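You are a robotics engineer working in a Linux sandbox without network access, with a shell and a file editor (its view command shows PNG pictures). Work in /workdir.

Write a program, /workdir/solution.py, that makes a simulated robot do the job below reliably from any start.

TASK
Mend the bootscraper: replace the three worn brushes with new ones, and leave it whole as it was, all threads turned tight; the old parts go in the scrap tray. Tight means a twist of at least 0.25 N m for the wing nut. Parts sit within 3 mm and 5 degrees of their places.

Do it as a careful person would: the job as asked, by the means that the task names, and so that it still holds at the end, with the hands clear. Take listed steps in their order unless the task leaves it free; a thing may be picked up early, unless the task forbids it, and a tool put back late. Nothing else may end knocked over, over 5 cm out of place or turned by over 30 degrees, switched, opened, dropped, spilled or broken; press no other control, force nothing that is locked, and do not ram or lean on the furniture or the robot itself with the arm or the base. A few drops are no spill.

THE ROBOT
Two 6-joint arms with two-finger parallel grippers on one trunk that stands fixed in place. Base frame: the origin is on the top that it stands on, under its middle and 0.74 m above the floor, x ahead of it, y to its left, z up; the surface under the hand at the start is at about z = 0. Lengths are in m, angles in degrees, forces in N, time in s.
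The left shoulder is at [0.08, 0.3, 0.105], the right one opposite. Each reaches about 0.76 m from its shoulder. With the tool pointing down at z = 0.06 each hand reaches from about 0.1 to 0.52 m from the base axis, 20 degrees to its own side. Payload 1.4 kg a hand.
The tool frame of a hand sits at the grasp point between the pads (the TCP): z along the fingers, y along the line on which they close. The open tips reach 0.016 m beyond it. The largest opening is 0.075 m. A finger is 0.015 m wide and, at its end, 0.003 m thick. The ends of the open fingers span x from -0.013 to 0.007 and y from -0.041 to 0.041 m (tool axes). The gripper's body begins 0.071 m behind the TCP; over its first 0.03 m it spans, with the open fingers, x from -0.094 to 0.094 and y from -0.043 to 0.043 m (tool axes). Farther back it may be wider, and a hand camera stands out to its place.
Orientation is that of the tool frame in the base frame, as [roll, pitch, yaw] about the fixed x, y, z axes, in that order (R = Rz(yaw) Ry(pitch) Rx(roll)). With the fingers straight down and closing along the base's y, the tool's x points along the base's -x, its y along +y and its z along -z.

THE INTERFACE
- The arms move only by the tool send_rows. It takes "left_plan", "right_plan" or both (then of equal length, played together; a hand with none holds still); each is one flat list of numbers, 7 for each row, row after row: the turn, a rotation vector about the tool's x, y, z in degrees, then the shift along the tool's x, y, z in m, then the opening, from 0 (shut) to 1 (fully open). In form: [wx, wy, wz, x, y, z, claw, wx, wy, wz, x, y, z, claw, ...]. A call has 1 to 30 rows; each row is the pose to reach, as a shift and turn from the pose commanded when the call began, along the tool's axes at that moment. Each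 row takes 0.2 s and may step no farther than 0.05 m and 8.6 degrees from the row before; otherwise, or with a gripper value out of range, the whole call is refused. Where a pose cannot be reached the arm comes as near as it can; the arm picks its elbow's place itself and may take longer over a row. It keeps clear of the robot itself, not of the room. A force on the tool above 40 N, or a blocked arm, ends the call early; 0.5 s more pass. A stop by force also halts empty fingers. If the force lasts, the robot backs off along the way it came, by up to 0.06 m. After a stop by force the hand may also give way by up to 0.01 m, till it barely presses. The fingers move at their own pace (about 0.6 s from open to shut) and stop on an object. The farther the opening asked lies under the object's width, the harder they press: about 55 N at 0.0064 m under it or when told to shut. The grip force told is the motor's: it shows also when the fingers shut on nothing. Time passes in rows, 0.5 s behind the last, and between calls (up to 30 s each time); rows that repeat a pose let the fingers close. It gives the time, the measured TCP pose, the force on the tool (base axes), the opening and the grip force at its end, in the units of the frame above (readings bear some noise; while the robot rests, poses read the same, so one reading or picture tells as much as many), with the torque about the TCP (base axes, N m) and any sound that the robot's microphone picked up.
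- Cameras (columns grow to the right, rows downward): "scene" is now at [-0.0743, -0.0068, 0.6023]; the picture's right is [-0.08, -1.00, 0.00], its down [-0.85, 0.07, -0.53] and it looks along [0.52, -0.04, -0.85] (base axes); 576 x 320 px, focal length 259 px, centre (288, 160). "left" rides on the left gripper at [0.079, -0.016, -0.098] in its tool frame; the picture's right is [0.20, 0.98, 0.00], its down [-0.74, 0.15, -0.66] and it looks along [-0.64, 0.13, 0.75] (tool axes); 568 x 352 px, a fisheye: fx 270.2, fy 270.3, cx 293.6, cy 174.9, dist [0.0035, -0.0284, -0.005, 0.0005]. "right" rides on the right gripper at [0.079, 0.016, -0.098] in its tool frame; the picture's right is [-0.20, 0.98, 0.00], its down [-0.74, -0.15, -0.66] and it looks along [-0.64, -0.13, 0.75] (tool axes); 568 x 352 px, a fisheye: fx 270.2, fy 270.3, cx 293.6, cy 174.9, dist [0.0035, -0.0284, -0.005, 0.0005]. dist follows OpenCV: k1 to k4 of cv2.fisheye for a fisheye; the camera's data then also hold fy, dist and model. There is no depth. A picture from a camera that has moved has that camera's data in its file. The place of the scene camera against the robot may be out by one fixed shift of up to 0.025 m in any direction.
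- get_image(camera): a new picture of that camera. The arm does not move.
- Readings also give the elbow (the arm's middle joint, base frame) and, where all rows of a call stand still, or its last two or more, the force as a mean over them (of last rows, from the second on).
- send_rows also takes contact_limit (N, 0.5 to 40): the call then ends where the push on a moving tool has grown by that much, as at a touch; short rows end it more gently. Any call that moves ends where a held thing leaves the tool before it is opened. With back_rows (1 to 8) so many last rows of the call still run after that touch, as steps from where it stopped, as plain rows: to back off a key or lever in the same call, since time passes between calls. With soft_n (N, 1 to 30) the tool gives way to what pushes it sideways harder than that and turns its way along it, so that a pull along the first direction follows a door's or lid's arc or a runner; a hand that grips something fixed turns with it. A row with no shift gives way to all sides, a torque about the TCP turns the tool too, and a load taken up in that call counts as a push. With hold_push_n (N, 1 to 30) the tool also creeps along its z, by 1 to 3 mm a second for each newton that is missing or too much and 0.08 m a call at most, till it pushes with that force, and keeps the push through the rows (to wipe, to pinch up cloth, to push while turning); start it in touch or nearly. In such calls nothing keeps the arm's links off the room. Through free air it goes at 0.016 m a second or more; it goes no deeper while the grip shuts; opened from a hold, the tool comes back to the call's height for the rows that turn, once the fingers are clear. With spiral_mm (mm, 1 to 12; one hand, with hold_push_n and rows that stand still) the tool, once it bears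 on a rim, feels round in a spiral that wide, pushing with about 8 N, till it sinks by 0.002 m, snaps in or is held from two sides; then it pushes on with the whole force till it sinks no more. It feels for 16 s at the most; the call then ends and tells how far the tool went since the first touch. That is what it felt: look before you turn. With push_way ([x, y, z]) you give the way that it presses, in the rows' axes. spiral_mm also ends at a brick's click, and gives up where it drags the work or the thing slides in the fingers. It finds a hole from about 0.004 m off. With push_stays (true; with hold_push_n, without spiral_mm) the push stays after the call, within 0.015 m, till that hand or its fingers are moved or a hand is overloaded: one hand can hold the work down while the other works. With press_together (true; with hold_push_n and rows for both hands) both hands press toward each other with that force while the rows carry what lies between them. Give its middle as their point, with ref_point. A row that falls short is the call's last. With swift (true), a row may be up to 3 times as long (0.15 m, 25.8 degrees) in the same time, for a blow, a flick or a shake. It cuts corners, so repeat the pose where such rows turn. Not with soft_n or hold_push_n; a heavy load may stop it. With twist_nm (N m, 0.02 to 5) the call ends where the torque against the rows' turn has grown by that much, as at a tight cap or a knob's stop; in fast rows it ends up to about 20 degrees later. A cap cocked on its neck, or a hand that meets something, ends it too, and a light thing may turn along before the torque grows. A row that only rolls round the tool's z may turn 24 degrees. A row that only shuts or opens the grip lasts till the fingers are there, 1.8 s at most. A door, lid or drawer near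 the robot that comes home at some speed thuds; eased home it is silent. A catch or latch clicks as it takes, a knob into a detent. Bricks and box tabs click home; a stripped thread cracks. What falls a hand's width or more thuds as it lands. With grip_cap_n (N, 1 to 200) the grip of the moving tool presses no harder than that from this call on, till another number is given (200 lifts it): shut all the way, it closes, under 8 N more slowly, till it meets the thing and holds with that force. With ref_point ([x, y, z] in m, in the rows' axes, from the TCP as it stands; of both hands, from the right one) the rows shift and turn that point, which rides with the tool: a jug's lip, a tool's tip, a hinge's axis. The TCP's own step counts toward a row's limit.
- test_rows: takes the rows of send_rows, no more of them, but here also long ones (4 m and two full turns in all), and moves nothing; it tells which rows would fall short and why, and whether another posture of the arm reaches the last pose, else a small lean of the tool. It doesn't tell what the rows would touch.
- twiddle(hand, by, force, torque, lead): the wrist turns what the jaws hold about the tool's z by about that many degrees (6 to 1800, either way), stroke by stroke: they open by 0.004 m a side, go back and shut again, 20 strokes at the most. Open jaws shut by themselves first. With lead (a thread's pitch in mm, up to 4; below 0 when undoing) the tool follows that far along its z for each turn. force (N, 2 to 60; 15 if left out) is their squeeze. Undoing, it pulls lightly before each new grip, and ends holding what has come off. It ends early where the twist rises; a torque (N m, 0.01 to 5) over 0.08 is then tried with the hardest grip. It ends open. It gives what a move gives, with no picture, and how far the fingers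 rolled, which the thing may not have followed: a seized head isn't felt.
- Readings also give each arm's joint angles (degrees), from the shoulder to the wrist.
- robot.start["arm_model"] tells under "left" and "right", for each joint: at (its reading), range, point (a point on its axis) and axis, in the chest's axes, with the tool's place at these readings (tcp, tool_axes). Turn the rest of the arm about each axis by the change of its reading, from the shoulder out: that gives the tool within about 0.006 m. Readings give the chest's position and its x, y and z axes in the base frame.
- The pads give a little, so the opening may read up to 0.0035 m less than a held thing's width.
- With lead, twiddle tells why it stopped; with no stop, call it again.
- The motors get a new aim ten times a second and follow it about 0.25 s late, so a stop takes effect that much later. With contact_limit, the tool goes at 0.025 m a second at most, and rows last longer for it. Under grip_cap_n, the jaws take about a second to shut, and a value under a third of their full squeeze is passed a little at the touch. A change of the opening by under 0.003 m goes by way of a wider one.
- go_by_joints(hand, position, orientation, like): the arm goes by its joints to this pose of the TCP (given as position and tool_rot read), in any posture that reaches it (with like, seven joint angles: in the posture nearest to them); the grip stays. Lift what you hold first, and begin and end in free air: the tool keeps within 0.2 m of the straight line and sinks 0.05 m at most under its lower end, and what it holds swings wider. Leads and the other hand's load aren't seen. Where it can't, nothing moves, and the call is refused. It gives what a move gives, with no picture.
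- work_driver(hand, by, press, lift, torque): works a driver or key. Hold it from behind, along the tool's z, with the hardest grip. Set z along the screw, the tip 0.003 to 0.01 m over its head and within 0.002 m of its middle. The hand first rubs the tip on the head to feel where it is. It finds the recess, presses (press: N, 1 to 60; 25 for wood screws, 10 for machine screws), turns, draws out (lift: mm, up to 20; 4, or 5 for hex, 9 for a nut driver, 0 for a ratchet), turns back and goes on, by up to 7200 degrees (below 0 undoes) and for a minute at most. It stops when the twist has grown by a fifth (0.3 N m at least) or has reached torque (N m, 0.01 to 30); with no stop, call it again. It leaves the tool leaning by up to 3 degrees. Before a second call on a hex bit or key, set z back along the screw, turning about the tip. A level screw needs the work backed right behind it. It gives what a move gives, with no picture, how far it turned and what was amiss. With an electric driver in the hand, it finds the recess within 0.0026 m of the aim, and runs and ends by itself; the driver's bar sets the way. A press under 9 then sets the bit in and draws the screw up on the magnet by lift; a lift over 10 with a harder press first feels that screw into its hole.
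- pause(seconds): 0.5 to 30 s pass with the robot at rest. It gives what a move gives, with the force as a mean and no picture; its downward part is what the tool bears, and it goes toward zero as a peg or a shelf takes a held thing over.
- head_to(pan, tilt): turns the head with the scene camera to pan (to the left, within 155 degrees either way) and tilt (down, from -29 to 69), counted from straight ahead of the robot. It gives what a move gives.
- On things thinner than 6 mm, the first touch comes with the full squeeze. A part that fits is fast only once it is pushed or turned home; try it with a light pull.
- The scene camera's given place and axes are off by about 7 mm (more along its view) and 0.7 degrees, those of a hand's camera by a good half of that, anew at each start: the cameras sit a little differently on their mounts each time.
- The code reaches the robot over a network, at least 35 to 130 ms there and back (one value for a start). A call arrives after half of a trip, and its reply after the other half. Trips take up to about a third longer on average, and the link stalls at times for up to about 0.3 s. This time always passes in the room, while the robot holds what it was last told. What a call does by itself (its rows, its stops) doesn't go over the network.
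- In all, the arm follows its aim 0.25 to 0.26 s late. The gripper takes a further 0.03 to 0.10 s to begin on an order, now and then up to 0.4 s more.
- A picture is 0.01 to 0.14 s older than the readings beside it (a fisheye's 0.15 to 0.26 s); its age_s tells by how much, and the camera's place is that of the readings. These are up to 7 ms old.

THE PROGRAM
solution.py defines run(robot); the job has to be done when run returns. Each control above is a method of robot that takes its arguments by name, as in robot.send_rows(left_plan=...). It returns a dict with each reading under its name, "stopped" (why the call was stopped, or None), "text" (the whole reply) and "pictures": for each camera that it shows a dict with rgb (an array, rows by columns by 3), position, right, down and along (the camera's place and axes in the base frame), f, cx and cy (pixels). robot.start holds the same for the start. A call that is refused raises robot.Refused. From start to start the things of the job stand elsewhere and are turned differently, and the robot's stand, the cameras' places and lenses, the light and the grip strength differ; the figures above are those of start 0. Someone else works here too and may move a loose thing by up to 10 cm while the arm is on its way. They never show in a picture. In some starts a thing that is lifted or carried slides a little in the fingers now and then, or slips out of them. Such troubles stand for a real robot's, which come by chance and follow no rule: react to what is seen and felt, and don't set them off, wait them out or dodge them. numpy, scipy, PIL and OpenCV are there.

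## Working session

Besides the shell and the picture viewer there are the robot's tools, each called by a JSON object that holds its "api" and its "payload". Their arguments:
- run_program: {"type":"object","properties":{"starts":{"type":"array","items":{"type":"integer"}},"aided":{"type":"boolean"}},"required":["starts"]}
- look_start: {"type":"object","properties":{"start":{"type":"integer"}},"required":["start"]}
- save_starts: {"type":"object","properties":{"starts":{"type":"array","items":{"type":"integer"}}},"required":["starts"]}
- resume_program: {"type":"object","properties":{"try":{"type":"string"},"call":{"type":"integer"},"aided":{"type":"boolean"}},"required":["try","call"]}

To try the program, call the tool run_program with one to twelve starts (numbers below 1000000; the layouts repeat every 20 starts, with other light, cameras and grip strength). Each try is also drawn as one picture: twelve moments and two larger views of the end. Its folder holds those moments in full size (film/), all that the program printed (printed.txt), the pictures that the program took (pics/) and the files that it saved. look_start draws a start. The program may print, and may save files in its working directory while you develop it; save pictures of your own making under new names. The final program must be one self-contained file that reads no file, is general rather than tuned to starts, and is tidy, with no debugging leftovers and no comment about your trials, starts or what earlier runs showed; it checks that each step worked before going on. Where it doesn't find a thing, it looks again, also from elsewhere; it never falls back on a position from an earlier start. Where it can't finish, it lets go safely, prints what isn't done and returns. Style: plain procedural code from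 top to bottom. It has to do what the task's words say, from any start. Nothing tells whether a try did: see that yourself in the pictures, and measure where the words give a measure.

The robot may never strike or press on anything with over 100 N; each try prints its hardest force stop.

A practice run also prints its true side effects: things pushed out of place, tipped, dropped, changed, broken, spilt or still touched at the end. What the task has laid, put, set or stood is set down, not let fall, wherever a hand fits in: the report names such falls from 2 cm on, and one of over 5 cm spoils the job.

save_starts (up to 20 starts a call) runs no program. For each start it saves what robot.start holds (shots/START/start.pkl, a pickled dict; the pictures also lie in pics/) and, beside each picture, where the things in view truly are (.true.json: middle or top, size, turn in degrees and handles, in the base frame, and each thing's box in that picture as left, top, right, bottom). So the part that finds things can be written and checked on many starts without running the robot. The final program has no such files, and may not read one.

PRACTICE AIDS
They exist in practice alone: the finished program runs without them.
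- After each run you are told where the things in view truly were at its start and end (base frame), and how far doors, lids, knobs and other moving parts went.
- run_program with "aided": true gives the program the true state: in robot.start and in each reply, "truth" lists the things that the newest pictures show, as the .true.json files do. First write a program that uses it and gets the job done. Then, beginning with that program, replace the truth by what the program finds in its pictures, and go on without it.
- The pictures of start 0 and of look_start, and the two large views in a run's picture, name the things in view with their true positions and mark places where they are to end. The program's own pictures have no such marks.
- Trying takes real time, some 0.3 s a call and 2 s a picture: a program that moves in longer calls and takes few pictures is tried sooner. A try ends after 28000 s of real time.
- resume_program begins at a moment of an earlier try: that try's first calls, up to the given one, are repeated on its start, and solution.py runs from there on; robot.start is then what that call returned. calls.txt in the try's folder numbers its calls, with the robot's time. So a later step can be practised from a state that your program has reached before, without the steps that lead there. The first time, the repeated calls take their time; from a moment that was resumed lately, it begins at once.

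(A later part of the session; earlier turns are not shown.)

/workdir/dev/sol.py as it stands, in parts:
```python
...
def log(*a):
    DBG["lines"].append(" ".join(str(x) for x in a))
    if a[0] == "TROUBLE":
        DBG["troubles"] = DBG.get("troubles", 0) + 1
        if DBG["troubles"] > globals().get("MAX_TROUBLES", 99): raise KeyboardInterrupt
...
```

{"api": "run_program", "payload": {"starts": [85,93,95,99,81,83,84,87,88,90,91,92], "aided": true}}

```text
start 85: the program ran to its end; ended at 1095 s after 763 calls; force stops 0; side effects: none; picture: runs/019_start85/film.png
truly, at the start (base frame, m): green sole brush middle [0.157, 0.119, 0.019], turned -67.0 degrees; green sole brush middle [0.284, 0.233, 0.019], turned -85.0 degrees; green sole brush middle [0.467, 0.264, 0.019], turned -173.0 degrees; black side brush middle [0.335, 0.028, 0.054], turned 90.0 degrees; black side brush middle [0.335, -0.143, 0.054], turned -90.0 degrees; wing nut middle [0.335, 0.044, 0.097], turned -90.0 degrees; wing nut middle [0.335, -0.159, 0.097], turned -90.0 degrees; worn brush middle [0.273, -0.058, 0.027], turned -90.0 degrees; worn brush middle [0.335, -0.058, 0.027], turned -90.0 degrees; worn brush middle [0.397, -0.058, 0.027], turned -90.0 degrees; scrap top [0.345, -0.358, 0.004], turned -90.0 degrees; scrap tray middle [0.345, -0.358, 0.018], turned -90.0 degrees; bootscraper base middle [0.335, -0.058, 0.05], turned -90.0 degrees; leaflet middle [0.584, -0.049, 0.133], turned -93.0 degrees
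truly, at the end (base frame, m): green sole brush middle [0.397, -0.057, 0.027], turned -90.0 degrees; green sole brush middle [0.334, -0.058, 0.027], turned -90.0 degrees; green sole brush middle [0.273, -0.057, 0.027], turned 90.0 degrees; black side brush middle [0.335, 0.029, 0.054], turned 90.0 degrees; black side brush middle [0.335, -0.144, 0.054], turned -90.0 degrees; wing nut middle [0.335, 0.044, 0.097], turned -54.0 degrees; wing nut middle [0.335, -0.16, 0.097], turned -167.0 degrees; worn brush middle [0.345, -0.418, 0.023], turned -180.0 degrees; worn brush middle [0.343, -0.355, 0.023], turned 180.0 degrees; worn brush middle [0.345, -0.292, 0.023], turned 180.0 degrees; scrap top [0.345, -0.357, 0.004], turned -90.0 degrees; scrap tray middle [0.345, -0.357, 0.018], turned -90.0 degrees; bootscraper base middle [0.335, -0.058, 0.05], turned -90.0 degrees; table tennis ball middle [0.065, -0.838, 0.028], turned 90.0 degrees; drinks bottle middle [0.33, -0.848, 0.077], turned -90.0 degrees
Trying again: the base has been moved
Trying again: the left side brush was not at its place
Trying again: the left side brush did not go down into its place
Trying again: the left side brush did not go down into its place
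Trying again: the right side brush did not go down into its place
Trying again: the right side brush did not go down into its place
Done: the new brushes are in, both wing nuts are tight, and the worn brushes are in the tray.

start 93: the program ran to its end; ended at 1063 s after 693 calls; force stops 0; side effects: none; picture: runs/019_start93/film.png
truly, at the start (base frame, m): green sole brush middle [0.146, 0.113, 0.019], turned -61.0 degrees; green sole brush middle [0.42, 0.172, 0.019], turned 80.0 degrees; green sole brush middle [0.644, 0.198, 0.019], turned -62.0 degrees; black side brush middle [0.385, -0.022, 0.054], turned 90.0 degrees; black side brush middle [0.385, -0.193, 0.054], turned -90.0 degrees; wing nut middle [0.385, -0.006, 0.097], turned -90.0 degrees; wing nut middle [0.385, -0.209, 0.097], turned -90.0 degrees; worn brush middle [0.323, -0.108, 0.027], turned -90.0 degrees; worn brush middle [0.385, -0.108, 0.027], turned -90.0 degrees; worn brush middle [0.447, -0.108, 0.027], turned -90.0 degrees; scrap top [0.395, -0.408, 0.004], turned -90.0 degrees; scrap tray middle [0.395, -0.408, 0.018], turned -90.0 degrees; bootscraper base middle [0.385, -0.108, 0.05], turned -90.0 degrees; leaflet middle [0.64, -0.129, 0.133], turned -91.0 degrees
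truly, at the end (base frame, m): green sole brush middle [0.447, -0.107, 0.027], turned -90.0 degrees; green sole brush middle [0.385, -0.107, 0.027], turned 90.0 degrees; green sole brush middle [0.323, -0.107, 0.027], turned -90.0 degrees; black side brush middle [0.385, -0.022, 0.054], turned 90.0 degrees; black side brush middle [0.385, -0.193, 0.054], turned -89.0 degrees; wing nut middle [0.385, -0.006, 0.097], turned -156.0 degrees; wing nut middle [0.385, -0.21, 0.097], turned 180.0 degrees; worn brush middle [0.399, -0.464, 0.023], turned -179.0 degrees; worn brush middle [0.396, -0.407, 0.023], turned 180.0 degrees; worn brush middle [0.398, -0.34, 0.023], turned 180.0 degrees; scrap top [0.395, -0.407, 0.004], turned -90.0 degrees; scrap tray middle [0.395, -0.407, 0.018], turned -90.0 degrees; bootscraper base middle [0.385, -0.108, 0.05], turned -90.0 degrees
Done: the new brushes are in, both wing nuts are tight, and the worn brushes are in the tray.

start 95: the program crashed; ended at 383 s after 234 calls; force stops 0; side effects: bb side0 is still touched; picture: runs/019_start95/film.png
truly, at the start (base frame, m): green sole brush middle [0.188, 0.234, 0.019], turned -75.0 degrees; green sole brush middle [0.358, 0.104, 0.019], turned 7.0 degrees; green sole brush middle [0.572, 0.198, 0.019], turned -43.0 degrees; black side brush middle [0.335, -0.022, 0.054], turned 90.0 degrees; black side brush middle [0.335, -0.193, 0.054], turned -90.0 degrees; wing nut middle [0.335, -0.006, 0.097], turned -90.0 degrees; wing nut middle [0.335, -0.209, 0.097], turned -90.0 degrees; worn brush middle [0.273, -0.108, 0.027], turned -90.0 degrees; worn brush middle [0.335, -0.108, 0.027], turned -90.0 degrees; worn brush middle [0.397, -0.108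, 0.027], turned -90.0 degrees; scrap top [0.345, -0.408, 0.004], turned -90.0 degrees; scrap tray middle [0.345, -0.408, 0.018], turned -90.0 degrees; leaflet middle [0.576, -0.228, 0.133], turned -92.0 degrees; bootscraper base middle [0.335, -0.108, 0.05], turned -90.0 degrees
truly, at the end (base frame, m): green sole brush middle [0.188, 0.234, 0.019], turned -75.0 degrees; green sole brush middle [0.358, 0.104, 0.019], turned 7.0 degrees; green sole brush middle [0.572, 0.198, 0.019], turned -43.0 degrees; black side brush middle [0.337, -0.021, 0.144], turned 90.0 degrees; black side brush middle [0.076, -0.486, 0.032], turned -90.0 degrees; wing nut middle [0.151, -0.066, 0.011], turned -89.0 degrees; wing nut middle [0.15, -0.146, 0.011], turned -171.0 degrees; worn brush middle [0.273, -0.108, 0.027], turned -90.0 degrees; worn brush middle [0.335, -0.108, 0.027], turned -90.0 degrees; worn brush middle [0.397, -0.108, 0.027], turned -90.0 degrees; scrap top [0.345, -0.408, 0.004], turned -90.0 degrees; bootscraper base middle [0.335, -0.108, 0.05], turned -90.0 degrees; leaflet middle [0.576, -0.228, 0.133], turned -92.0 degrees; scrap tray middle [0.345, -0.408, 0.018], turned -90.0 degrees
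Trying again: the left side brush slipped out of the fingers
Stopped, because there is no room on the table for the left side brush. Not done: the new brush 1 is not on the base; the new brush 2 is not on the base; the new brush 3 is not on the base; the worn brush 1 is not in the tray; the worn brush 2 is not in the tray; the worn brush 3 is not in the tray; the left side brush is not on the base; the right side brush is not on the base; the left wing nut is not tightened; the right wing nut is not tightened.
Traceback (most recent call last):
  File "solution.py", line 2222, in run
    _run(Counted(robot))
    ~~~~^^^^^^^^^^^^^^^^
  File "solution.py", line 2148, in run
    withdraw(arm)
    ~~~~~~~~^^^^^
  File "solution.py", line 2118, in withdraw
    stand_up(arm)
    ~~~~~~~~^^^^^
  File "solution.py", line 1896, in stand_up
    room = np.min([clearance(spots @ G, np.r_[points, points - [0, 0, 0.04]]) for G in grasps], 0)
                             ~~~~~~^~~
ValueError: matmul: Input operand 1 has a mismatch in its core dimension 0, with gufunc signature (n?,k),(k,m?)->(n?,m?) (size 4 is different from 0)

start 99: the program ran to its end; ended at 1458 s after 1031 calls; force stops 0; side effects: none; picture: runs/019_start99/film.png
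truly, at the start (base frame, m): green sole brush middle [0.183, 0.159, 0.019], turned 107.0 degrees; green sole brush middle [0.355, 0.212, 0.019], turned -68.0 degrees; green sole brush middle [0.532, 0.23, 0.019], turned -171.0 degrees; black side brush middle [0.335, -0.022, 0.054], turned 90.0 degrees; black side brush middle [0.335, -0.193, 0.054], turned -90.0 degrees; wing nut middle [0.335, -0.006, 0.097], turned -90.0 degrees; wing nut middle [0.335, -0.209, 0.097], turned -90.0 degrees; worn brush middle [0.273, -0.108, 0.027], turned -90.0 degrees; worn brush middle [0.335, -0.108, 0.027], turned -90.0 degrees; worn brush middle [0.397, -0.108, 0.027], turned -90.0 degrees; scrap top [0.345, -0.408, 0.004], turned -90.0 degrees; scrap tray middle [0.345, -0.408, 0.018], turned -90.0 degrees; bootscraper base middle [0.335, -0.108, 0.05], turned -90.0 degrees; leaflet middle [0.573, -0.125, 0.133], turned -88.0 degrees
truly, at the end (base frame, m): green sole brush middle [0.397, -0.107, 0.027], turned -90.0 degrees; green sole brush middle [0.335, -0.107, 0.027], turned -90.0 degrees; green sole brush middle [0.273, -0.108, 0.027], turned 90.0 degrees; black side brush middle [0.336, -0.021, 0.054], turned 90.0 degrees; black side brush middle [0.144, -0.564, 0.032], turned 179.0 degrees; wing nut middle [0.335, -0.006, 0.097], turned -150.0 degrees; wing nut middle [0.318, -0.583, 0.011], turned -173.0 degrees; worn brush middle [0.387, -0.461, 0.023], turned -171.0 degrees; worn brush middle [0.374, -0.401, 0.023], turned -171.0 degrees; worn brush middle [0.368, -0.336, 0.023], turned -171.0 degrees; scrap top [0.378, -0.401, 0.004], turned -81.0 degrees; scrap tray middle [0.378, -0.401, 0.018], turned -81.0 degrees; bootscraper base middle [0.335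, -0.108, 0.05], turned -90.0 degrees
Trying again: the worn brush 1 slipped out of the fingers
Trying again: the new brush 2 has shifted in the fingers
Trying again: the left side brush did not go down into its place
Trying again: the right side brush was not at its place
Trying again: the fingers did not close on the right side brush
Trying again: the fingers did not close on the right side brush
Trying again: the fingers did not close on the right side brush
Trying again: the fingers did not close on the right side brush
Trying again: the fingers did not close on the right side brush
Trying again: the fingers did not close on the right side brush
Trying again: the fingers did not close on the right side brush
Trying again: the right side brush slipped out of the fingers
Trying again: the fingers did not close on the right side brush
Trying again: the fingers did not close on the right side brush
Stopped, because the right side brush could not be brought to its place. Not done: the right side brush is not on the base; the right wing nut is not tightened.

start 81: the program ran to its end; ended at 1247 s after 851 calls; force stops 0; side effects: none; picture: runs/019_start81/film.png
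truly, at the start (base frame, m): green sole brush middle [0.21, 0.168, 0.019], turned 160.0 degrees; green sole brush middle [0.374, 0.199, 0.019], turned -98.0 degrees; green sole brush middle [0.578, 0.259, 0.019], turned -163.0 degrees; black side brush middle [0.385, -0.022, 0.054], turned 90.0 degrees; black side brush middle [0.385, -0.193, 0.054], turned -90.0 degrees; wing nut middle [0.385, -0.006, 0.097], turned -90.0 degrees; wing nut middle [0.385, -0.209, 0.097], turned -90.0 degrees; worn brush middle [0.323, -0.108, 0.027], turned -90.0 degrees; worn brush middle [0.385, -0.108, 0.027], turned -90.0 degrees; worn brush middle [0.447, -0.108, 0.027], turned -90.0 degrees; scrap top [0.395, -0.408, 0.004], turned -90.0 degrees; scrap tray middle [0.395, -0.408, 0.018], turned -90.0 degrees; bootscraper base middle [0.385, -0.108, 0.05], turned -90.0 degrees; leaflet middle [0.639, -0.126, 0.133], turned -88.0 degrees
truly, at the end (base frame, m): green sole brush middle [0.447, -0.107, 0.027], turned 90.0 degrees; green sole brush middle [0.385, -0.108, 0.027], turned 90.0 degrees; green sole brush middle [0.322, -0.107, 0.027], turned 90.0 degrees; black side brush middle [0.385, -0.022, 0.054], turned 90.0 degrees; black side brush middle [0.386, -0.194, 0.054], turned -90.0 degrees; wing nut middle [0.385, -0.006, 0.097], turned -148.0 degrees; wing nut middle [0.385, -0.21, 0.097], turned -178.0 degrees; worn brush middle [0.397, -0.466, 0.023], turned -180.0 degrees; worn brush middle [0.393, -0.404, 0.023], turned 180.0 degrees; worn brush middle [0.394, -0.342, 0.023], turned 180.0 degrees; scrap top [0.395, -0.407, 0.004], turned -90.0 degrees; scrap tray middle [0.395, -0.407, 0.018], turned -90.0 degrees; bootscraper base middle [0.385, -0.108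, 0.05], turned -90.0 degrees
Trying again: the left side brush sits askew
Trying again: the left side brush sits askew
Trying again: the right side brush did not go down into its place
Done: the new brushes are in, both wing nuts are tight, and the worn brushes are in the tray.

start 83: the program ran to its end; ended at 1002 s after 645 calls; force stops 0; side effects: none; picture: runs/019_start83/film.png
truly, at the start (base frame, m): green sole brush middle [0.134, 0.447, 0.019], turned 106.0 degrees; green sole brush middle [0.359, 0.46, 0.019], turned -93.0 degrees; green sole brush middle [0.516, 0.563, 0.019], turned 129.0 degrees; black side brush middle [0.385, 0.278, 0.054], turned 90.0 degrees; black side brush middle [0.385, 0.107, 0.054], turned -90.0 degrees; wing nut middle [0.385, 0.294, 0.097], turned -90.0 degrees; wing nut middle [0.385, 0.091, 0.097], turned -90.0 degrees; worn brush middle [0.323, 0.192, 0.027], turned -90.0 degrees; worn brush middle [0.385, 0.192, 0.027], turned -90.0 degrees; worn brush middle [0.447, 0.192, 0.027], turned -90.0 degrees; scrap top [0.395, -0.108, 0.004], turned -90.0 degrees; bootscraper base middle [0.385, 0.192, 0.05], turned -90.0 degrees; scrap tray middle [0.395, -0.108, 0.018], turned -90.0 degrees; leaflet middle [0.639, 0.189, 0.133], turned -92.0 degrees; drinks bottle middle [0.38, -0.598, 0.077], turned -90.0 degrees; kit caddy middle [0.28, -0.642, 0.023], turned -90.0 degrees
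truly, at the end (base frame, m): green sole brush middle [0.447, 0.193, 0.027], turned -90.0 degrees; green sole brush middle [0.384, 0.192, 0.027], turned -90.0 degrees; green sole brush middle [0.323, 0.193, 0.027], turned -90.0 degrees; black side brush middle [0.384, 0.279, 0.054], turned 90.0 degrees; black side brush middle [0.385, 0.107, 0.054], turned -90.0 degrees; wing nut middle [0.385, 0.295, 0.097], turned -30.0 degrees; wing nut middle [0.385, 0.091, 0.097], turned -50.0 degrees; worn brush middle [0.408, -0.173, 0.023], turned -178.0 degrees; worn brush middle [0.394, -0.106, 0.023], turned 0.0 degrees; worn brush middle [0.398, -0.049, 0.023], turned 179.0 degrees; scrap top [0.395, -0.108, 0.004], turned -90.0 degrees; scrap tray middle [0.395, -0.108, 0.018], turned -90.0 degrees; table tennis ball middle [0.115, -0.588, 0.028], turned 90.0 degrees; bootscraper base middle [0.385, 0.193, 0.05], turned -90.0 degrees; drinks bottle middle [0.38, -0.598, 0.077], turned -90.0 degrees; kit caddy middle [0.28, -0.642, 0.023], turned -90.0 degrees
Trying again: the new brush 1 was not at its place
Done: the new brushes are in, both wing nuts are tight, and the worn brushes are in the tray.

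start 84: the program ran to its end; ended at 1262 s after 854 calls; force stops 0; side effects: none; picture: runs/019_start84/film.png
truly, at the start (base frame, m): green sole brush middle [0.244, 0.413, 0.019], turned 123.0 degrees; green sole brush middle [0.405, 0.352, 0.019], turned -87.0 degrees; green sole brush middle [0.552, 0.445, 0.019], turned 90.0 degrees; black side brush middle [0.385, 0.178, 0.054], turned 90.0 degrees; black side brush middle [0.385, 0.007, 0.054], turned -90.0 degrees; wing nut middle [0.385, 0.194, 0.097], turned -90.0 degrees; wing nut middle [0.385, -0.009, 0.097], turned -90.0 degrees; worn brush middle [0.323, 0.092, 0.027], turned -90.0 degrees; worn brush middle [0.385, 0.092, 0.027], turned -90.0 degrees; worn brush middle [0.447, 0.092, 0.027], turned -90.0 degrees; scrap top [0.395, -0.208, 0.004], turned -90.0 degrees; scrap tray middle [0.395, -0.208, 0.018], turned -90.0 degrees; bootscraper base middle [0.385, 0.092, 0.05], turned -90.0 degrees; leaflet middle [0.628, 0.105, 0.133], turned -92.0 degrees; drinks bottle middle [0.38, -0.698, 0.077], turned -90.0 degrees
truly, at the end (base frame, m): green sole brush middle [0.448, 0.093, 0.027], turned 90.0 degrees; green sole brush middle [0.385, 0.092, 0.027], turned -90.0 degrees; green sole brush middle [0.324, 0.093, 0.027], turned 90.0 degrees; black side brush middle [0.385, 0.179, 0.054], turned 90.0 degrees; black side brush middle [0.385, 0.006, 0.054], turned -90.0 degrees; wing nut middle [0.385, 0.195, 0.097], turned -32.0 degrees; wing nut middle [0.385, -0.009, 0.097], turned -153.0 degrees; worn brush middle [0.392, -0.267, 0.023], turned -180.0 degrees; worn brush middle [0.389, -0.205, 0.023], turned -180.0 degrees; worn brush middle [0.394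, -0.142, 0.023], turned 180.0 degrees; scrap top [0.395, -0.207, 0.004], turned -90.0 degrees; scrap tray middle [0.395, -0.207, 0.018], turned -90.0 degrees; table tennis ball middle [0.115, -0.688, 0.028], turned 90.0 degrees; drinks bottle middle [0.38, -0.698, 0.077], turned -90.0 degrees; bootscraper base middle [0.385, 0.093, 0.05], turned -90.0 degrees; kit caddy middle [0.28, -0.742, 0.023], turned -90.0 degrees
Trying again: the fingers did not close on the right wing nut
Trying again: the fingers did not close on the right wing nut
Trying again: the fingers did not close on the right wing nut
Trying again: the fingers did not close on the right wing nut
Done: the new brushes are in, both wing nuts are tight, and the worn brushes are in the tray.

start 87: the program ran to its end; ended at 1042 s after 702 calls; force stops 0; side effects: none; picture: runs/019_start87/film.png
truly, at the start (base frame, m): green sole brush middle [0.239, 0.203, 0.019], turned 104.0 degrees; green sole brush middle [0.358, 0.253, 0.019], turned -91.0 degrees; green sole brush middle [0.466, 0.332, 0.019], turned 92.0 degrees; black side brush middle [0.335, 0.028, 0.054], turned 90.0 degrees; black side brush middle [0.335, -0.143, 0.054], turned -90.0 degrees; wing nut middle [0.335, 0.044, 0.097], turned -90.0 degrees; wing nut middle [0.335, -0.159, 0.097], turned -90.0 degrees; worn brush middle [0.273, -0.058, 0.027], turned -90.0 degrees; worn brush middle [0.335, -0.058, 0.027], turned -90.0 degrees; worn brush middle [0.397, -0.058, 0.027], turned -90.0 degrees; scrap top [0.345, -0.358, 0.004], turned -90.0 degrees; scrap tray middle [0.345, -0.358, 0.018], turned -90.0 degrees; bootscraper base middle [0.335, -0.058, 0.05], turned -90.0 degrees; leaflet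 middle [0.59, -0.045, 0.133], turned -92.0 degrees
truly, at the end (base frame, m): green sole brush middle [0.397, -0.058, 0.027], turned 90.0 degrees; green sole brush middle [0.335, -0.058, 0.027], turned -90.0 degrees; green sole brush middle [0.273, -0.058, 0.027], turned 90.0 degrees; black side brush middle [0.334, 0.029, 0.054], turned 90.0 degrees; black side brush middle [0.335, -0.143, 0.054], turned -90.0 degrees; wing nut middle [0.335, 0.045, 0.097], turned -56.0 degrees; wing nut middle [0.335, -0.159, 0.097], turned -169.0 degrees; worn brush middle [0.345, -0.418, 0.023], turned -180.0 degrees; worn brush middle [0.346, -0.357, 0.023], turned 179.0 degrees; worn brush middle [0.347, -0.293, 0.023], turned 180.0 degrees; scrap top [0.345, -0.358, 0.004], turned -90.0 degrees; scrap tray middle [0.345, -0.358, 0.018], turned -90.0 degrees; table tennis ball middle [0.065, -0.838, 0.028], turned 90.0 degrees; drinks bottle middle [0.33, -0.848, 0.077], turned -90.0 degrees; bootscraper base middle [0.335, -0.057, 0.05], turned -90.0 degrees
Trying again: the left side brush was not at its place
Trying again: the left side brush did not go down into its place
Done: the new brushes are in, both wing nuts are tight, and the worn brushes are in the tray.

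start 88: the program ran to its end; ended at 983 s after 624 calls; force stops 1, the hardest at 40 N; side effects: none; picture: runs/019_start88/film.png
truly, at the start (base frame, m): green sole brush middle [0.164, 0.496, 0.019], turned 64.0 degrees; green sole brush middle [0.327, 0.456, 0.019], turned -101.0 degrees; green sole brush middle [0.452, 0.489, 0.019], turned -85.0 degrees; black side brush middle [0.385, 0.278, 0.054], turned 90.0 degrees; black side brush middle [0.385, 0.107, 0.054], turned -90.0 degrees; wing nut middle [0.385, 0.294, 0.097], turned -90.0 degrees; wing nut middle [0.385, 0.091, 0.097], turned -90.0 degrees; worn brush middle [0.323, 0.192, 0.027], turned -90.0 degrees; worn brush middle [0.385, 0.192, 0.027], turned -90.0 degrees; worn brush middle [0.447, 0.192, 0.027], turned -90.0 degrees; scrap top [0.395, -0.108, 0.004], turned -90.0 degrees; bootscraper base middle [0.385, 0.192, 0.05], turned -90.0 degrees; scrap tray middle [0.395, -0.108, 0.018], turned -90.0 degrees; leaflet middle [0.627, 0.269, 0.133], turned -91.0 degrees; drinks bottle middle [0.38, -0.598, 0.077], turned -90.0 degrees; kit caddy middle [0.28, -0.642, 0.023], turned -90.0 degrees
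truly, at the end (base frame, m): green sole brush middle [0.447, 0.193, 0.027], turned -90.0 degrees; green sole brush middle [0.385, 0.193, 0.027], turned 90.0 degrees; green sole brush middle [0.323, 0.192, 0.027], turned 90.0 degrees; black side brush middle [0.386, 0.278, 0.054], turned 90.0 degrees; black side brush middle [0.385, 0.107, 0.054], turned -90.0 degrees; wing nut middle [0.385, 0.295, 0.097], turned -14.0 degrees; wing nut middle [0.385, 0.091, 0.097], turned -47.0 degrees; worn brush middle [0.393, -0.17, 0.023], turned -178.0 degrees; worn brush middle [0.393, -0.112, 0.023], turned 0.0 degrees; worn brush middle [0.394, -0.042, 0.023], turned 0.0 degrees; scrap top [0.395, -0.108, 0.004], turned -90.0 degrees; scrap tray middle [0.395, -0.108, 0.018], turned -90.0 degrees; table tennis ball middle [0.115, -0.588, 0.028], turned 90.0 degrees; bootscraper base middle [0.385, 0.193, 0.05], turned -90.0 degrees; drinks bottle middle [0.38, -0.598, 0.077], turned -90.0 degrees; kit caddy middle [0.28, -0.642, 0.023], turned -90.0 degrees
Trying again: the worn brush 2 has shifted in the fingers
Trying again: the new brush 2 was not at its place
Done: the new brushes are in, both wing nuts are tight, and the worn brushes are in the tray.

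start 90: the program ran to its end; ended at 1054 s after 704 calls; force stops 0; side effects: none; picture: runs/019_start90/film.png
truly, at the start (base frame, m): green sole brush middle [0.325, 0.164, 0.019], turned -93.0 degrees; green sole brush middle [0.429, 0.221, 0.019], turned -76.0 degrees; green sole brush middle [0.144, 0.126, 0.019], turned 106.0 degrees; black side brush middle [0.385, -0.022, 0.054], turned 90.0 degrees; black side brush middle [0.385, -0.193, 0.054], turned -90.0 degrees; wing nut middle [0.385, -0.006, 0.097], turned -90.0 degrees; wing nut middle [0.385, -0.209, 0.097], turned -90.0 degrees; worn brush middle [0.323, -0.108, 0.027], turned -90.0 degrees; worn brush middle [0.385, -0.108, 0.027], turned -90.0 degrees; worn brush middle [0.447, -0.108, 0.027], turned -90.0 degrees; scrap top [0.395, -0.408, 0.004], turned -90.0 degrees; scrap tray middle [0.395, -0.408, 0.018], turned -90.0 degrees; bootscraper base middle [0.385, -0.108, 0.05], turned -90.0 degrees; leaflet middle [0.632, -0.072, 0.133], turned -93.0 degrees
truly, at the end (base frame, m): green sole brush middle [0.385, -0.107, 0.027], turned -90.0 degrees; green sole brush middle [0.323, -0.108, 0.027], turned -90.0 degrees; green sole brush middle [0.447, -0.107, 0.027], turned 90.0 degrees; black side brush middle [0.385, -0.022, 0.054], turned 89.0 degrees; black side brush middle [0.384, -0.193, 0.054], turned -90.0 degrees; wing nut middle [0.385, -0.006, 0.097], turned -153.0 degrees; wing nut middle [0.385, -0.21, 0.097], turned -178.0 degrees; worn brush middle [0.396, -0.469, 0.023], turned -180.0 degrees; worn brush middle [0.397, -0.406, 0.023], turned -180.0 degrees; worn brush middle [0.397, -0.342, 0.023], turned 180.0 degrees; scrap top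 [0.395, -0.409, 0.004], turned -90.0 degrees; scrap tray middle [0.395, -0.409, 0.018], turned -90.0 degrees; bootscraper base middle [0.385, -0.108, 0.05], turned -90.0 degrees
Trying again: the new brush 2 has shifted in the fingers
Trying again: the right side brush was not at its place
Done: the new brushes are in, both wing nuts are tight, and the worn brushes are in the tray.

start 91: the program ran to its end; ended at 998 s after 670 calls; force stops 0; side effects: none; picture: runs/019_start91/film.png
truly, at the start (base frame, m): green sole brush middle [0.342, 0.247, 0.019], turned -86.0 degrees; green sole brush middle [0.434, 0.274, 0.019], turned 109.0 degrees; green sole brush middle [0.229, 0.257, 0.019], turned 78.0 degrees; black side brush middle [0.385, 0.078, 0.054], turned 90.0 degrees; black side brush middle [0.385, -0.093, 0.054], turned -90.0 degrees; wing nut middle [0.385, 0.094, 0.097], turned -90.0 degrees; wing nut middle [0.385, -0.109, 0.097], turned -90.0 degrees; worn brush middle [0.323, -0.008, 0.027], turned -90.0 degrees; worn brush middle [0.385, -0.008, 0.027], turned -90.0 degrees; worn brush middle [0.447, -0.008, 0.027], turned -90.0 degrees; scrap top [0.395, -0.308, 0.004], turned -90.0 degrees; scrap tray middle [0.395, -0.308, 0.018], turned -90.0 degrees; bootscraper base middle [0.385, -0.008, 0.05], turned -90.0 degrees; leaflet middle [0.629, 0.047, 0.133], turned -86.0 degrees
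truly, at the end (base frame, m): green sole brush middle [0.385, -0.007, 0.027], turned -90.0 degrees; green sole brush middle [0.323, -0.008, 0.027], turned 90.0 degrees; green sole brush middle [0.447, -0.007, 0.027], turned 90.0 degrees; black side brush middle [0.385, 0.079, 0.054], turned 90.0 degrees; black side brush middle [0.385, -0.093, 0.054], turned -89.0 degrees; wing nut middle [0.385, 0.094, 0.097], turned -44.0 degrees; wing nut middle [0.385, -0.109, 0.097], turned -171.0 degrees; worn brush middle [0.395, -0.368, 0.023], turned -180.0 degrees; worn brush middle [0.394, -0.306, 0.023], turned -180.0 degrees; worn brush middle [0.393, -0.242, 0.023], turned -180.0 degrees; scrap top [0.395, -0.307, 0.004], turned -90.0 degrees; scrap tray middle [0.395, -0.307, 0.018], turned -90.0 degrees; table tennis ball middle [0.115, -0.788, 0.028], turned 90.0 degrees; drinks bottle middle [0.38, -0.798, 0.077], turned -90.0 degrees; kit caddy middle [0.28, -0.842, 0.023], turned -90.0 degrees; table tennis ball middle [0.115, -0.858, 0.028], turned 90.0 degrees
Done: the new brushes are in, both wing nuts are tight, and the worn brushes are in the tray.

start 92: the program ran to its end; ended at 1200 s after 797 calls; force stops 0; side effects: none; picture: runs/019_start92/film.png
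truly, at the start (base frame, m): green sole brush middle [0.276, 0.435, 0.019], turned 142.0 degrees; green sole brush middle [0.405, 0.388, 0.019], turned -91.0 degrees; green sole brush middle [0.529, 0.359, 0.019], turned 59.0 degrees; black side brush middle [0.385, 0.178, 0.054], turned 90.0 degrees; black side brush middle [0.385, 0.007, 0.054], turned -90.0 degrees; wing nut middle [0.385, 0.194, 0.097], turned -90.0 degrees; wing nut middle [0.385, -0.009, 0.097], turned -90.0 degrees; worn brush middle [0.323, 0.092, 0.027], turned -90.0 degrees; worn brush middle [0.385, 0.092, 0.027], turned -90.0 degrees; worn brush middle [0.447, 0.092, 0.027], turned -90.0 degrees; scrap top [0.395, -0.208, 0.004], turned -90.0 degrees; scrap tray middle [0.395, -0.208, 0.018], turned -90.0 degrees; bootscraper base middle [0.385, 0.092, 0.05], turned -90.0 degrees; leaflet middle [0.641, 0.016, 0.133], turned -88.0 degrees; drinks bottle middle [0.38, -0.698, 0.077], turned -90.0 degrees
truly, at the end (base frame, m): green sole brush middle [0.447, 0.093, 0.027], turned 90.0 degrees; green sole brush middle [0.385, 0.093, 0.027], turned 90.0 degrees; green sole brush middle [0.323, 0.092, 0.027], turned -90.0 degrees; black side brush middle [0.385, 0.179, 0.054], turned 90.0 degrees; black side brush middle [0.384, 0.006, 0.054], turned -90.0 degrees; wing nut middle [0.385, 0.194, 0.097], turned -31.0 degrees; wing nut middle [0.385, -0.01, 0.097], turned -153.0 degrees; worn brush middle [0.388, -0.273, 0.023], turned 179.0 degrees; worn brush middle [0.391, -0.209, 0.023], turned 180.0 degrees; worn brush middle [0.397, -0.142, 0.023], turned 179.0 degrees; scrap top [0.395, -0.207, 0.004], turned -90.0 degrees; scrap tray middle [0.395, -0.207, 0.018], turned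 -90.0 degrees; table tennis ball middle [0.115, -0.688, 0.028], turned 90.0 degrees; drinks bottle middle [0.38, -0.698, 0.077], turned -90.0 degrees; kit caddy middle [0.28, -0.742, 0.023], turned -90.0 degrees; bootscraper base middle [0.385, 0.092, 0.05], turned -90.0 degrees
Trying again: the new brush 1 sits askew
Trying again: the fingers did not close on the right wing nut
Trying again: the fingers did not close on the right wing nut
Trying again: the fingers did not close on the right wing nut
Trying again: the fingers did not close on the right wing nut
Trying again: the right wing nut slipped out of the fingers
Done: the new brushes are in, both wing nuts are tight, and the worn brushes are in the tray.
```

```bash
cd /workdir/dev; cat > ev.sh <<'E'
#!/bin/bash
# ev.sh run from-pattern to-pattern
awk -v a="$2" -v b="$3" '$0~a{f=1} f&&b!=""&&$0~b{exit} f' /workdir/runs/$1/log.txt | grep -E "${4:-STEP|GRIP|PARK|STAND|INSPECT|FOUND|TROUBLE|sunk|short|LATER|NOT DONE}" | sed 's/base \[.*//; s/lag \[[^]]*\]//; s/  */ /g; s/ the / /g' | cut -c1-${5:-130} | awk '/^ (sunk|short)/{printf "%s",$0; s=1; next} {if(s) print ""; s=0; print}'
E
chmod +x ev.sh; for r in 85 87 81 99; do echo == $r; ./ev.sh 019_start$r "STEP 12" "" "STEP|sunk|short|TROUBLE|PARK|GRIP" 60 | head -24; done
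```

```text
== 85
STEP 12 call 392 bring ('left side brush', 'base') cpu 54
GRIP left side brush left [-0.004 -0.016 0.046] lean 15 0
TROUBLE left side brush was not at its place
GRIP left side brush left [-0.004 -0.016 0.046] lean 15 0
 sunk 16.1 short 10.2
TROUBLE left side brush did not go down into its place
 sunk 16.9 short 10.3
TROUBLE left side brush did not go down into its place
 PARK left side brush [320. 380.] room 0.02
 short -0.3
GRIP left side brush left [-0.024 -0.016 0.046] lean 15 0
 sunk 16.2 short -0.2
STEP 13 call 480 put_on_nut ('left',) cpu 71
GRIP left wing nut left [-0.003 0. 0.02 ] lean 10 0
 sunk 4.1 short -0.0
STEP 14 call 575 bring ('right side brush', 'base') cpu 78
GRIP right side brush right [ 0.004 -0.016 0.046] lean 15 0
 sunk 14.3 short 9.7
TROUBLE right side brush did not go down into its place
 sunk 15.6 short 9.2
TROUBLE right side brush did not go down into its place
 PARK right side brush [ 200. -540.] room 0.02
 short -3.4
GRIP right side brush right [ 0.024 -0.016 0.046] lean 15 0
== 87
STEP 12 call 361 bring ('left side brush', 'base') cpu 48
GRIP left side brush left [-0.004 -0.016 0.046] lean 15 0
TROUBLE left side brush was not at its place
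GRIP left side brush left [-0.004 -0.016 0.046] lean 15 -14
 sunk 0.2 sunk -0.7 sunk 0.0 sunk 0.0 sunk -0.1 sunk -0.2 sunk -0.1 sunk -0.0 sunk 0.2 sunk 0.3 sunk 0.5 sunk 0.2 sunk -0.3 short 84.2
TROUBLE left side brush did not go down into its place
 sunk 0.2 sunk -0.1 sunk 0.0 sunk 0.0 sunk 0.3 sunk 0.2 sunk 0.1 sunk -0.1 sunk 15.5 short -0.3
STEP 13 call 469 put_on_nut ('left',) cpu 60
GRIP left wing nut left [-0.003 0. 0.02 ] lean 10 0
 sunk 5.7 short -1.8
STEP 14 call 564 bring ('right side brush', 'base') cpu 68
GRIP right side brush right [ 0.004 -0.016 0.046] lean 15 0
 sunk 1.5 sunk 16.8 short 0.0
STEP 15 call 596 put_on_nut ('right',) cpu 74
GRIP right wing nut right [-0.003 0. 0.02 ] lean 10 0
 sunk 4.6 short -0.1== 81
STEP 12 call 404 bring ('left side brush', 'base') cpu 63
GRIP left side brush right [-0.004 -0.016 0.046] lean 15 0
 sunk 17.3 short 5.9
TROUBLE left side brush sits askew
GRIP left side brush right [-0.004 -0.016 0.046] lean 15 0
 sunk -5.8 sunk -6.0 sunk -6.1 sunk -6.1 sunk -5.7 sunk 17.1 short 6.4
TROUBLE left side brush sits askew
GRIP left side brush right [-0.004 -0.016 0.046] lean 15 0
 sunk 18.3 short 3.2
STEP 13 call 541 put_on_nut ('left',) cpu 94
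GRIP left wing nut right [-0.003 0. 0.02 ] lean 10 0
 sunk -3.5 sunk -3.4 sunk -3.6 sunk 1.5 short 2.2
STEP 14 call 645 bring ('right side brush', 'base') cpu 108
GRIP right side brush right [ 0.004 -0.016 0.046] lean 15 0
 sunk -1.6 sunk -1.8 sunk -1.6 sunk -1.8 sunk -1.8 sunk -1.6 sunk -1.8 sunk -1.9 sunk -2.0 sunk -2.0 sunk -1.8 sunk -1.7 sunk -1.9 short 85.4
TROUBLE right side brush did not go down into its place
 sunk -1.8 sunk -1.6 sunk -1.4 sunk -1.8 sunk -1.6 sunk -1.5 sunk -1.4 sunk -1.6 sunk -1.5 sunk -1.5 sunk 14.7 short 1.4
STEP 15 call 753 put_on_nut ('right',) cpu 118
GRIP right wing nut right [-0.003 0. 0.02 ] lean 10 0
 sunk 4.9 short -0.8== 99
STEP 12 call 476 bring ('left side brush', 'base') cpu 79
GRIP left side brush right [-0.004 -0.016 0.046] lean 15 0
 sunk -1.3 sunk -2.1 sunk -2.1 sunk -1.9 sunk -2.0 sunk -1.6 sunk -1.2 sunk -1.3 sunk -2.0 sunk -1.1 sunk -0.9 sunk -1.1 sunk -1.5 short 83.3
TROUBLE left side brush did not go down into its place
 sunk 13.0 short 2.0
STEP 13 call 554 put_on_nut ('left',) cpu 90
GRIP left wing nut right [-0.003 0. 0.02 ] lean 10 0
 sunk 4.2 short -0.7
STEP 14 call 658 bring ('right side brush', 'base') cpu 102
GRIP right side brush right [ 0.004 -0.016 0.046] lean 15 0
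TROUBLE right side brush was not at its place
GRIP askew right side brush right tool tilt 35 on part 90 op
TROUBLE fingers did not close on right side brush
GRIP askew right side brush right tool tilt 20 on part 90 op
TROUBLE fingers did not close on right side brush
GRIP askew right side brush right tool tilt 28 on part 90 op
GRIP askew right side brush right tool tilt 1 on part 180 op
GRIP askew right side brush right tool tilt 26 on part 90 op
TROUBLE fingers did not close on right side brush
GRIP askew right side brush right tool tilt 36 on part 90 op
TROUBLE fingers did not close on right side brush
GRIP askew right side brush right tool tilt 2 on part 90 ope
GRIP askew right side brush right tool tilt 3 on part 180 op
GRIP askew right side brush right tool tilt 30 on part 90 op
```

```bash
cd /workdir/dev; ./ev.sh 019_start85 "STEP 12" "PARK" "TRUE|^t[0-9]|measure|sunk|short|TROUBLE|off" 150 | sed -n '24,52p'; echo; ./ev.sh 019_start85 "STEP 14" "PARK" "TRUE|^t[0-9]|measure|sunk|short|TROUBLE|off" 150 | sed -n '18,38p'
```

```text
t612 c420 l [330.7 25.3 127.6] yaw -0.0 z [14. 0.9] F [ 2.7 -3.2 -0.5] Mz 0.04 gap 55.8 59.2 
 off [-0.3 1.3 -4.1] [0.8 0.4 0.1]
 sunk 16.1
t614 c421 l [329.6 25.2 77.9] yaw -0.1 z [14.1 0.8] F [ 2. -1.5 7.6] Mz 0.07 gap 55.8 58.9 
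 off [-1.3 3.7 6.2] [0.7 0.3 0. ]
t615 c422 l [330.1 26.3 77.2] yaw 0.1 z [14.5 0.4] F [ 3.4 -3.5 11.9] Mz -0.04 gap 55.8 58.6 
 off [-0.8 2.2 10.5] [ 0.3 -0.1 0.1]
t616 c423 l [329.9 26.4 77.8] yaw 0.1 z [14.9 0. ] F [ 2.4 -2. 8.9] Mz 0.05 gap 55.8 59.0 
 off [-1. 2.4 11.1] [-0.1 -0.5 0.1]
t617 c424 l [330.3 27.2 76.9] yaw -0.7 z [14.9 0.2] F [-2.3 1.1 8.9] Mz -0.19 gap 55.8 58.5 
 off [-0.7 3.2 10.2] [ 0.3 -0.5 -0.7]
 TRUE left side brush [335. 29. 65.] 89.0 1 est-true [ 0.6 -1.7 -0.7] -89.6 
 short 10.2
 measure left side brush ['0.73', '0.73', '0.73'] [-0.3 0.1 -0. ] [-0. 0.6 -0.1] sd [0.7 0.7 0.9]
t620 c427 l [330.3 25.1 167. ] yaw 0.0 z [14.3 0.2] F [-3.7 3.8 -5.5] Mz -0.05 gap 55.8 58.9 
 off [-0.6 1.1 -1.7] [0.1 0.1 0. ]
TROUBLE left side brush did not go down into its place
t625 c430 l [208.6 164.2 185. ] yaw 0.2 z [14.8 0.4] F [-1.6 -1. -4. ] Mz 0.06 gap 55.8 59.0 
 measure left side brush ['1.00', '1.00', '1.00'] [ 0. 0.1 -0.1] [0. 0. 0.] sd [0.7 0.7 0.7]
t629 c433 l [330.8 24.3 164. ] yaw 0.2 z [15.4 -0.4] F [-0.5 0. -1.4] Mz -0.03 gap 55.8 58.5 
 measure left side brush ['0.97', '0.97', '0.97'] [ 0. -0. 0.1] [ 0. -0.1 -0.1] sd [0.7 0.7 0.7]
 TRUE left side brush [336. 26. 150.] 90.0 1 est-true [ 0.3 -1.3 0.8] -90.0 
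t631 c436 l [331.3 23.1 148.1] yaw 0.3 z [15. 0.] F [ 4.2 -5.1 1. ] Mz 0.04 gap 55.8 59.0 
 off [ 0.2 -0.8 -0.7] [-0.1 0. 0.2]
 TRUE left side brush [336. 25. 134.] 90.0 1 est-true [ 0.7 -1.7 1.3] -89.7 
t633 c437 l [330.9 24.9 126.9] yaw -0.1 z [14.6 0.8] F [ 2.9 -3.6 -0.5] Mz -0.01 gap 55.8 59.5 
 off [-0.2 1.1 -4.9] [ 0.8 0.4 -0. ]
 sunk 16.9
t634 c438 l [329.5 25.3 77.8] yaw -0.1 z [14.8 0.8] F [ 3.8 -3.3 7.5] Mz 0.0 gap 55.8 59.0 

 off [-2.7 -1. -1.8] [-0.3 0.5 0.1]
 TRUE right side brush [ 334. -143. 135.] -89.0 1 est-true [-0.8 -2.2 -0.9] 89.3 
t860 c597 r [ 326.8 -145.4 130.1] yaw 0.7 z [14.9 -0. ] F [4.1 3.7 0.2] Mz -0.05 gap 55.8 58.8 
 off [-2.7 -1.2 -2.3] [-0.2 0.3 0.1]
 sunk 14.3
t862 c598 r [ 328.1 -144.4 76.9] yaw 0.7 z [15.1 -0.5] F [3.6 0.3 7.3] Mz 0.01 gap 55.8 59.1 
 off [-1.4 -2.6 4.5] [-0.7 0. -0. ]
t863 c599 r [ 327.8 -144.7 76.7] yaw 0.7 z [15.7 -0.1] F [ 1.9 3. 13.1] Mz -0.19 gap 55.8 59.1 
 off [-1.6 -0.4 9.4] [-0.3 -0.5 0.1]
t864 c600 r [ 327.9 -145.1 76.8] yaw 0.9 z [15.8 -0.2] F [ 1.1 1.9 13.3] Mz 0.01 gap 55.8 59.1 
 off [-1.6 -0.8 9.5] [-0.4 -0.6 0.2]
t866 c601 r [ 328. -145.3 77. ] yaw 0.6 z [16. 0.] F [2.6 3.2 9.3] Mz -0.1 gap 55.8 58.6 
 off [-1.5 -1. 9.7] [-0.2 -0.9 0.1]
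 TRUE right side brush [ 335. -144. 66.] -89.0 1 est-true [-0.3 -1.2 -2.2] 89.3 
 short 9.7
 measure right side brush ['0.87', '0.87', '0.87'] [ 0.4 0.2 -0.1] [-0.1 -0.9 0.1] sd [0.7 0.7 0.7]
t869 c604 r [ 327.1 -146. 168. ] yaw 1.0 z [15.2 -0.3] F [-2.3 -1.9 -5.4] Mz 0.02 gap 55.8 58.7 
 off [-2.4 -1.7 -1.3] [-0.6 0. 0.3]
TROUBLE right side brush did not go down into its place
t874 c607 r [ 328.5 -284.5 182.6] yaw 30.4 z [13.2 7.7] F [-3.9 0.2 -7. ] Mz -0.01 gap 55.8 59.0 
 measure right side brush ['0.46', '0.46', '0.46'] [ 0.1 0.1 -0.3] [-0. -0.1 0. ] sd [1. 0.9 1.1]
```

```bash
cd /workdir/dev; ./ev.sh 019_start81 "STEP 12" "STEP 13" "TRUE|measure|sunk|short|TROUBLE|fit|PHOTO|FOUND" 120 | awk '{ if ($1=="TRUE" && last=="TRUE") next; print; last=$1}' | head -42; echo; ./ev.sh 019_start81 "STEP 14" "TROUBLE" "TRUE|measure|TROUBLE|fit|PHOTO|FOUND" 120 | head -22
```

```text
PHOTO 56 right
 fit 1.00 surprise 0.0 [-0. -0. 0.] [ 0. 0. -0.]
 fit 0.80 surprise 2.7 [11.2 -0.2 -1. ] [0.2 0.2 1.6]
 fit 0.80 surprise 5.0 [11.3 -0.5 -4.3] [ 0.1 -0. 1.3]
PHOTO 57 right
 fit 0.35 surprise 0.4 [-0.1 0.3 -0.2] [ 0. 0. -0.1]
 fit 0.89 surprise 8.0 [-2.2 1.1 -6. ] [ 0.2 0.4 -0.1]
 TRUE left side brush [ 35. -537. 32.] -1.0 0 est-true [ 3.8 -4.6 0. ] -89.5
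PHOTO 58 right
 measure left side brush ['0.66', '0.66', '0.65'] [ 1.8 -0.3 -2.1] [ 0.1 0.9 -0.6] sd [0.4 0.5 0.4]
 fit 0.95 surprise 0.1 [ 0.2 -0.7 -0. ] [-0. -0.1 -0.1]
PHOTO 59 right
 measure left side brush ['0.65', '0.65', '0.65'] [ 0.2 -0. 0.1] [ 0. -0.1 -0. ] sd [0.3 0.5 0.4]
 fit 0.94 surprise 0.6 [ 0.5 -0.5 0.3] [-0.1 -0.1 -0. ]
 TRUE left side brush [385. -20. 145.] 90.0 1 est-true [-0.2 -4.6 6.9] -89.8 
 sunk 17.3
 TRUE left side brush [386. -22. 54.] 90.0 0 est-true [-0.2 -3.9 5.9] -89.6 
 short 5.9
PHOTO 60 right
 measure left side brush ['0.51', '0.52', '0.51'] [-0. 0.1 0.3] [-0. -0.2 0. ] sd [0.7 0.6 0.9]
 TRUE left side brush [386. -22. 54.] 90.0 0 est-true [ 0.2 -3.5 0. ] -89.8 
PHOTO 61 right
 fit 0.65 surprise 2.0 [0.1 0.6 0.7] [ 0.2 -0.1 0.1]
 fit 0.71 surprise 3.8 [0.2 1. 1.9] [ 0.6 -0.2 -0. ]
 measure left side brush ['0.97'] [-0.8 -0.6 7.7] [-0.2 -0.1 0.2] sd [1.9 1.6 0.7]
TROUBLE left side brush sits askew
PHOTO 62 right
 fit 0.88 surprise 0.4 [0.8 0.3 0.3] [-0. -0.1 -0.2]
PHOTO 63 right
 fit 0.40 surprise 0.5 [ 0.7 -0.2 0.3] [-0. -0.1 0. ]
 fit 0.44 surprise 1.2 [0.4 0.9 2.3] [ 0.1 -0. -0. ]
PHOTO 64 right
 fit 0.28 surprise 4.9 [ 2.4 -0.4 0.8] [ 0.1 -0.3 -0.1]
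 fit 0.47 surprise 7.8 [-0. 1.2 5.8] [ 0.3 -0.1 0.1]
 FOUND left side brush rating 0.41 host base askew False tilt 4
 TRUE left side brush [386. -22. 54.] 90.0 0 est-true [ 1. -3.2 0. ] -90.0 
PHOTO 65 right
 fit 0.82 surprise 2.4 [-0.6 0.9 -0.4] [ 0.2 -0. 0.2]
 fit 0.82 surprise 1.2 [-0.5 1. -0.5] [ 0.4 -0.1 0.2]
PHOTO 66 right
 fit 0.66 surprise 2.1 [ 0.2 -0.5 0.5] [ 0.1 -0.1 0.1]
 fit 0.72 surprise 5.7 [ 0.3 -0. 1.9] [ 0.6 -0.3 0. ]

PHOTO 91 right
 fit 1.00 surprise 0.0 [-0. 0. -0.] [-0. -0. 0.]
 fit 0.75 surprise 0.7 [-3.2 0.5 -0.5] [-0. -0.1 -0.2]
 fit 0.76 surprise 2.2 [-5.7 1.1 -2.9] [-0.1 0.1 -0.2]
PHOTO 92 right
 fit 0.34 surprise 0.5 [-0.1 -0.1 -0.1] [ 0. -0. -0.2]
 fit 0.83 surprise 5.1 [-1.8 -0.1 -4.5] [-0.1 0. -0.4]
 TRUE right side brush [ 185. -538. 32.] -179.0 0 est-true [-1.5 8.9 0. ] -89.4
 TRUE right side brush [ 185. -538. 32.] -179.0 0 est-true [-1.2 8.9 0. ] -89.6
 TRUE right side brush [ 184. -537. 45.] -179.0 1 est-true [-0.9 8.5 0.7] -90.0
PHOTO 93 right
 measure right side brush ['0.76', '0.78', '0.72'] [ 0.3 0.3 -2.4] [-0.1 -0.9 -0.1] sd [1.5 0.7 0.8]
 fit 0.90 surprise 3.4 [-5. -0.5 0.1] [ 0.1 0.4 -0.2]
PHOTO 94 right
 measure right side brush ['0.74', '0.74', '0.74'] [-0.4 -0.5 0.8] [0.1 0.3 0.2] sd [1.4 0.7 0.8]
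 fit 0.81 surprise 0.4 [ 0.6 -0.3 0.2] [-0. -0.1 -0.1]
 fit 0.89 surprise 0.2 [ 1.2 -0.5 0.2] [-0. -0.1 -0.1]
 TRUE right side brush [ 392. -192. 145.] -90.0 1 est-true [-7. -3.4 2.9] -89.3 
 TRUE right side brush [ 392. -193. 131.] -90.0 1 est-true [-7.2 -3. 2.8] -89.5 
 TRUE right side brush [ 396. -194. 133.] -90.0 1 est-true [-7.2 -3.1 2.9] 90.0 
 TRUE right side brush [ 395. -193. 131.] -90.0 1 est-true [-7.5 -2.6 3.5] -89.9 
 TRUE right side brush [ 393. -192. 131.] -90.0 1 est-true [-7.3 -3. 3.3] -89.9 
```

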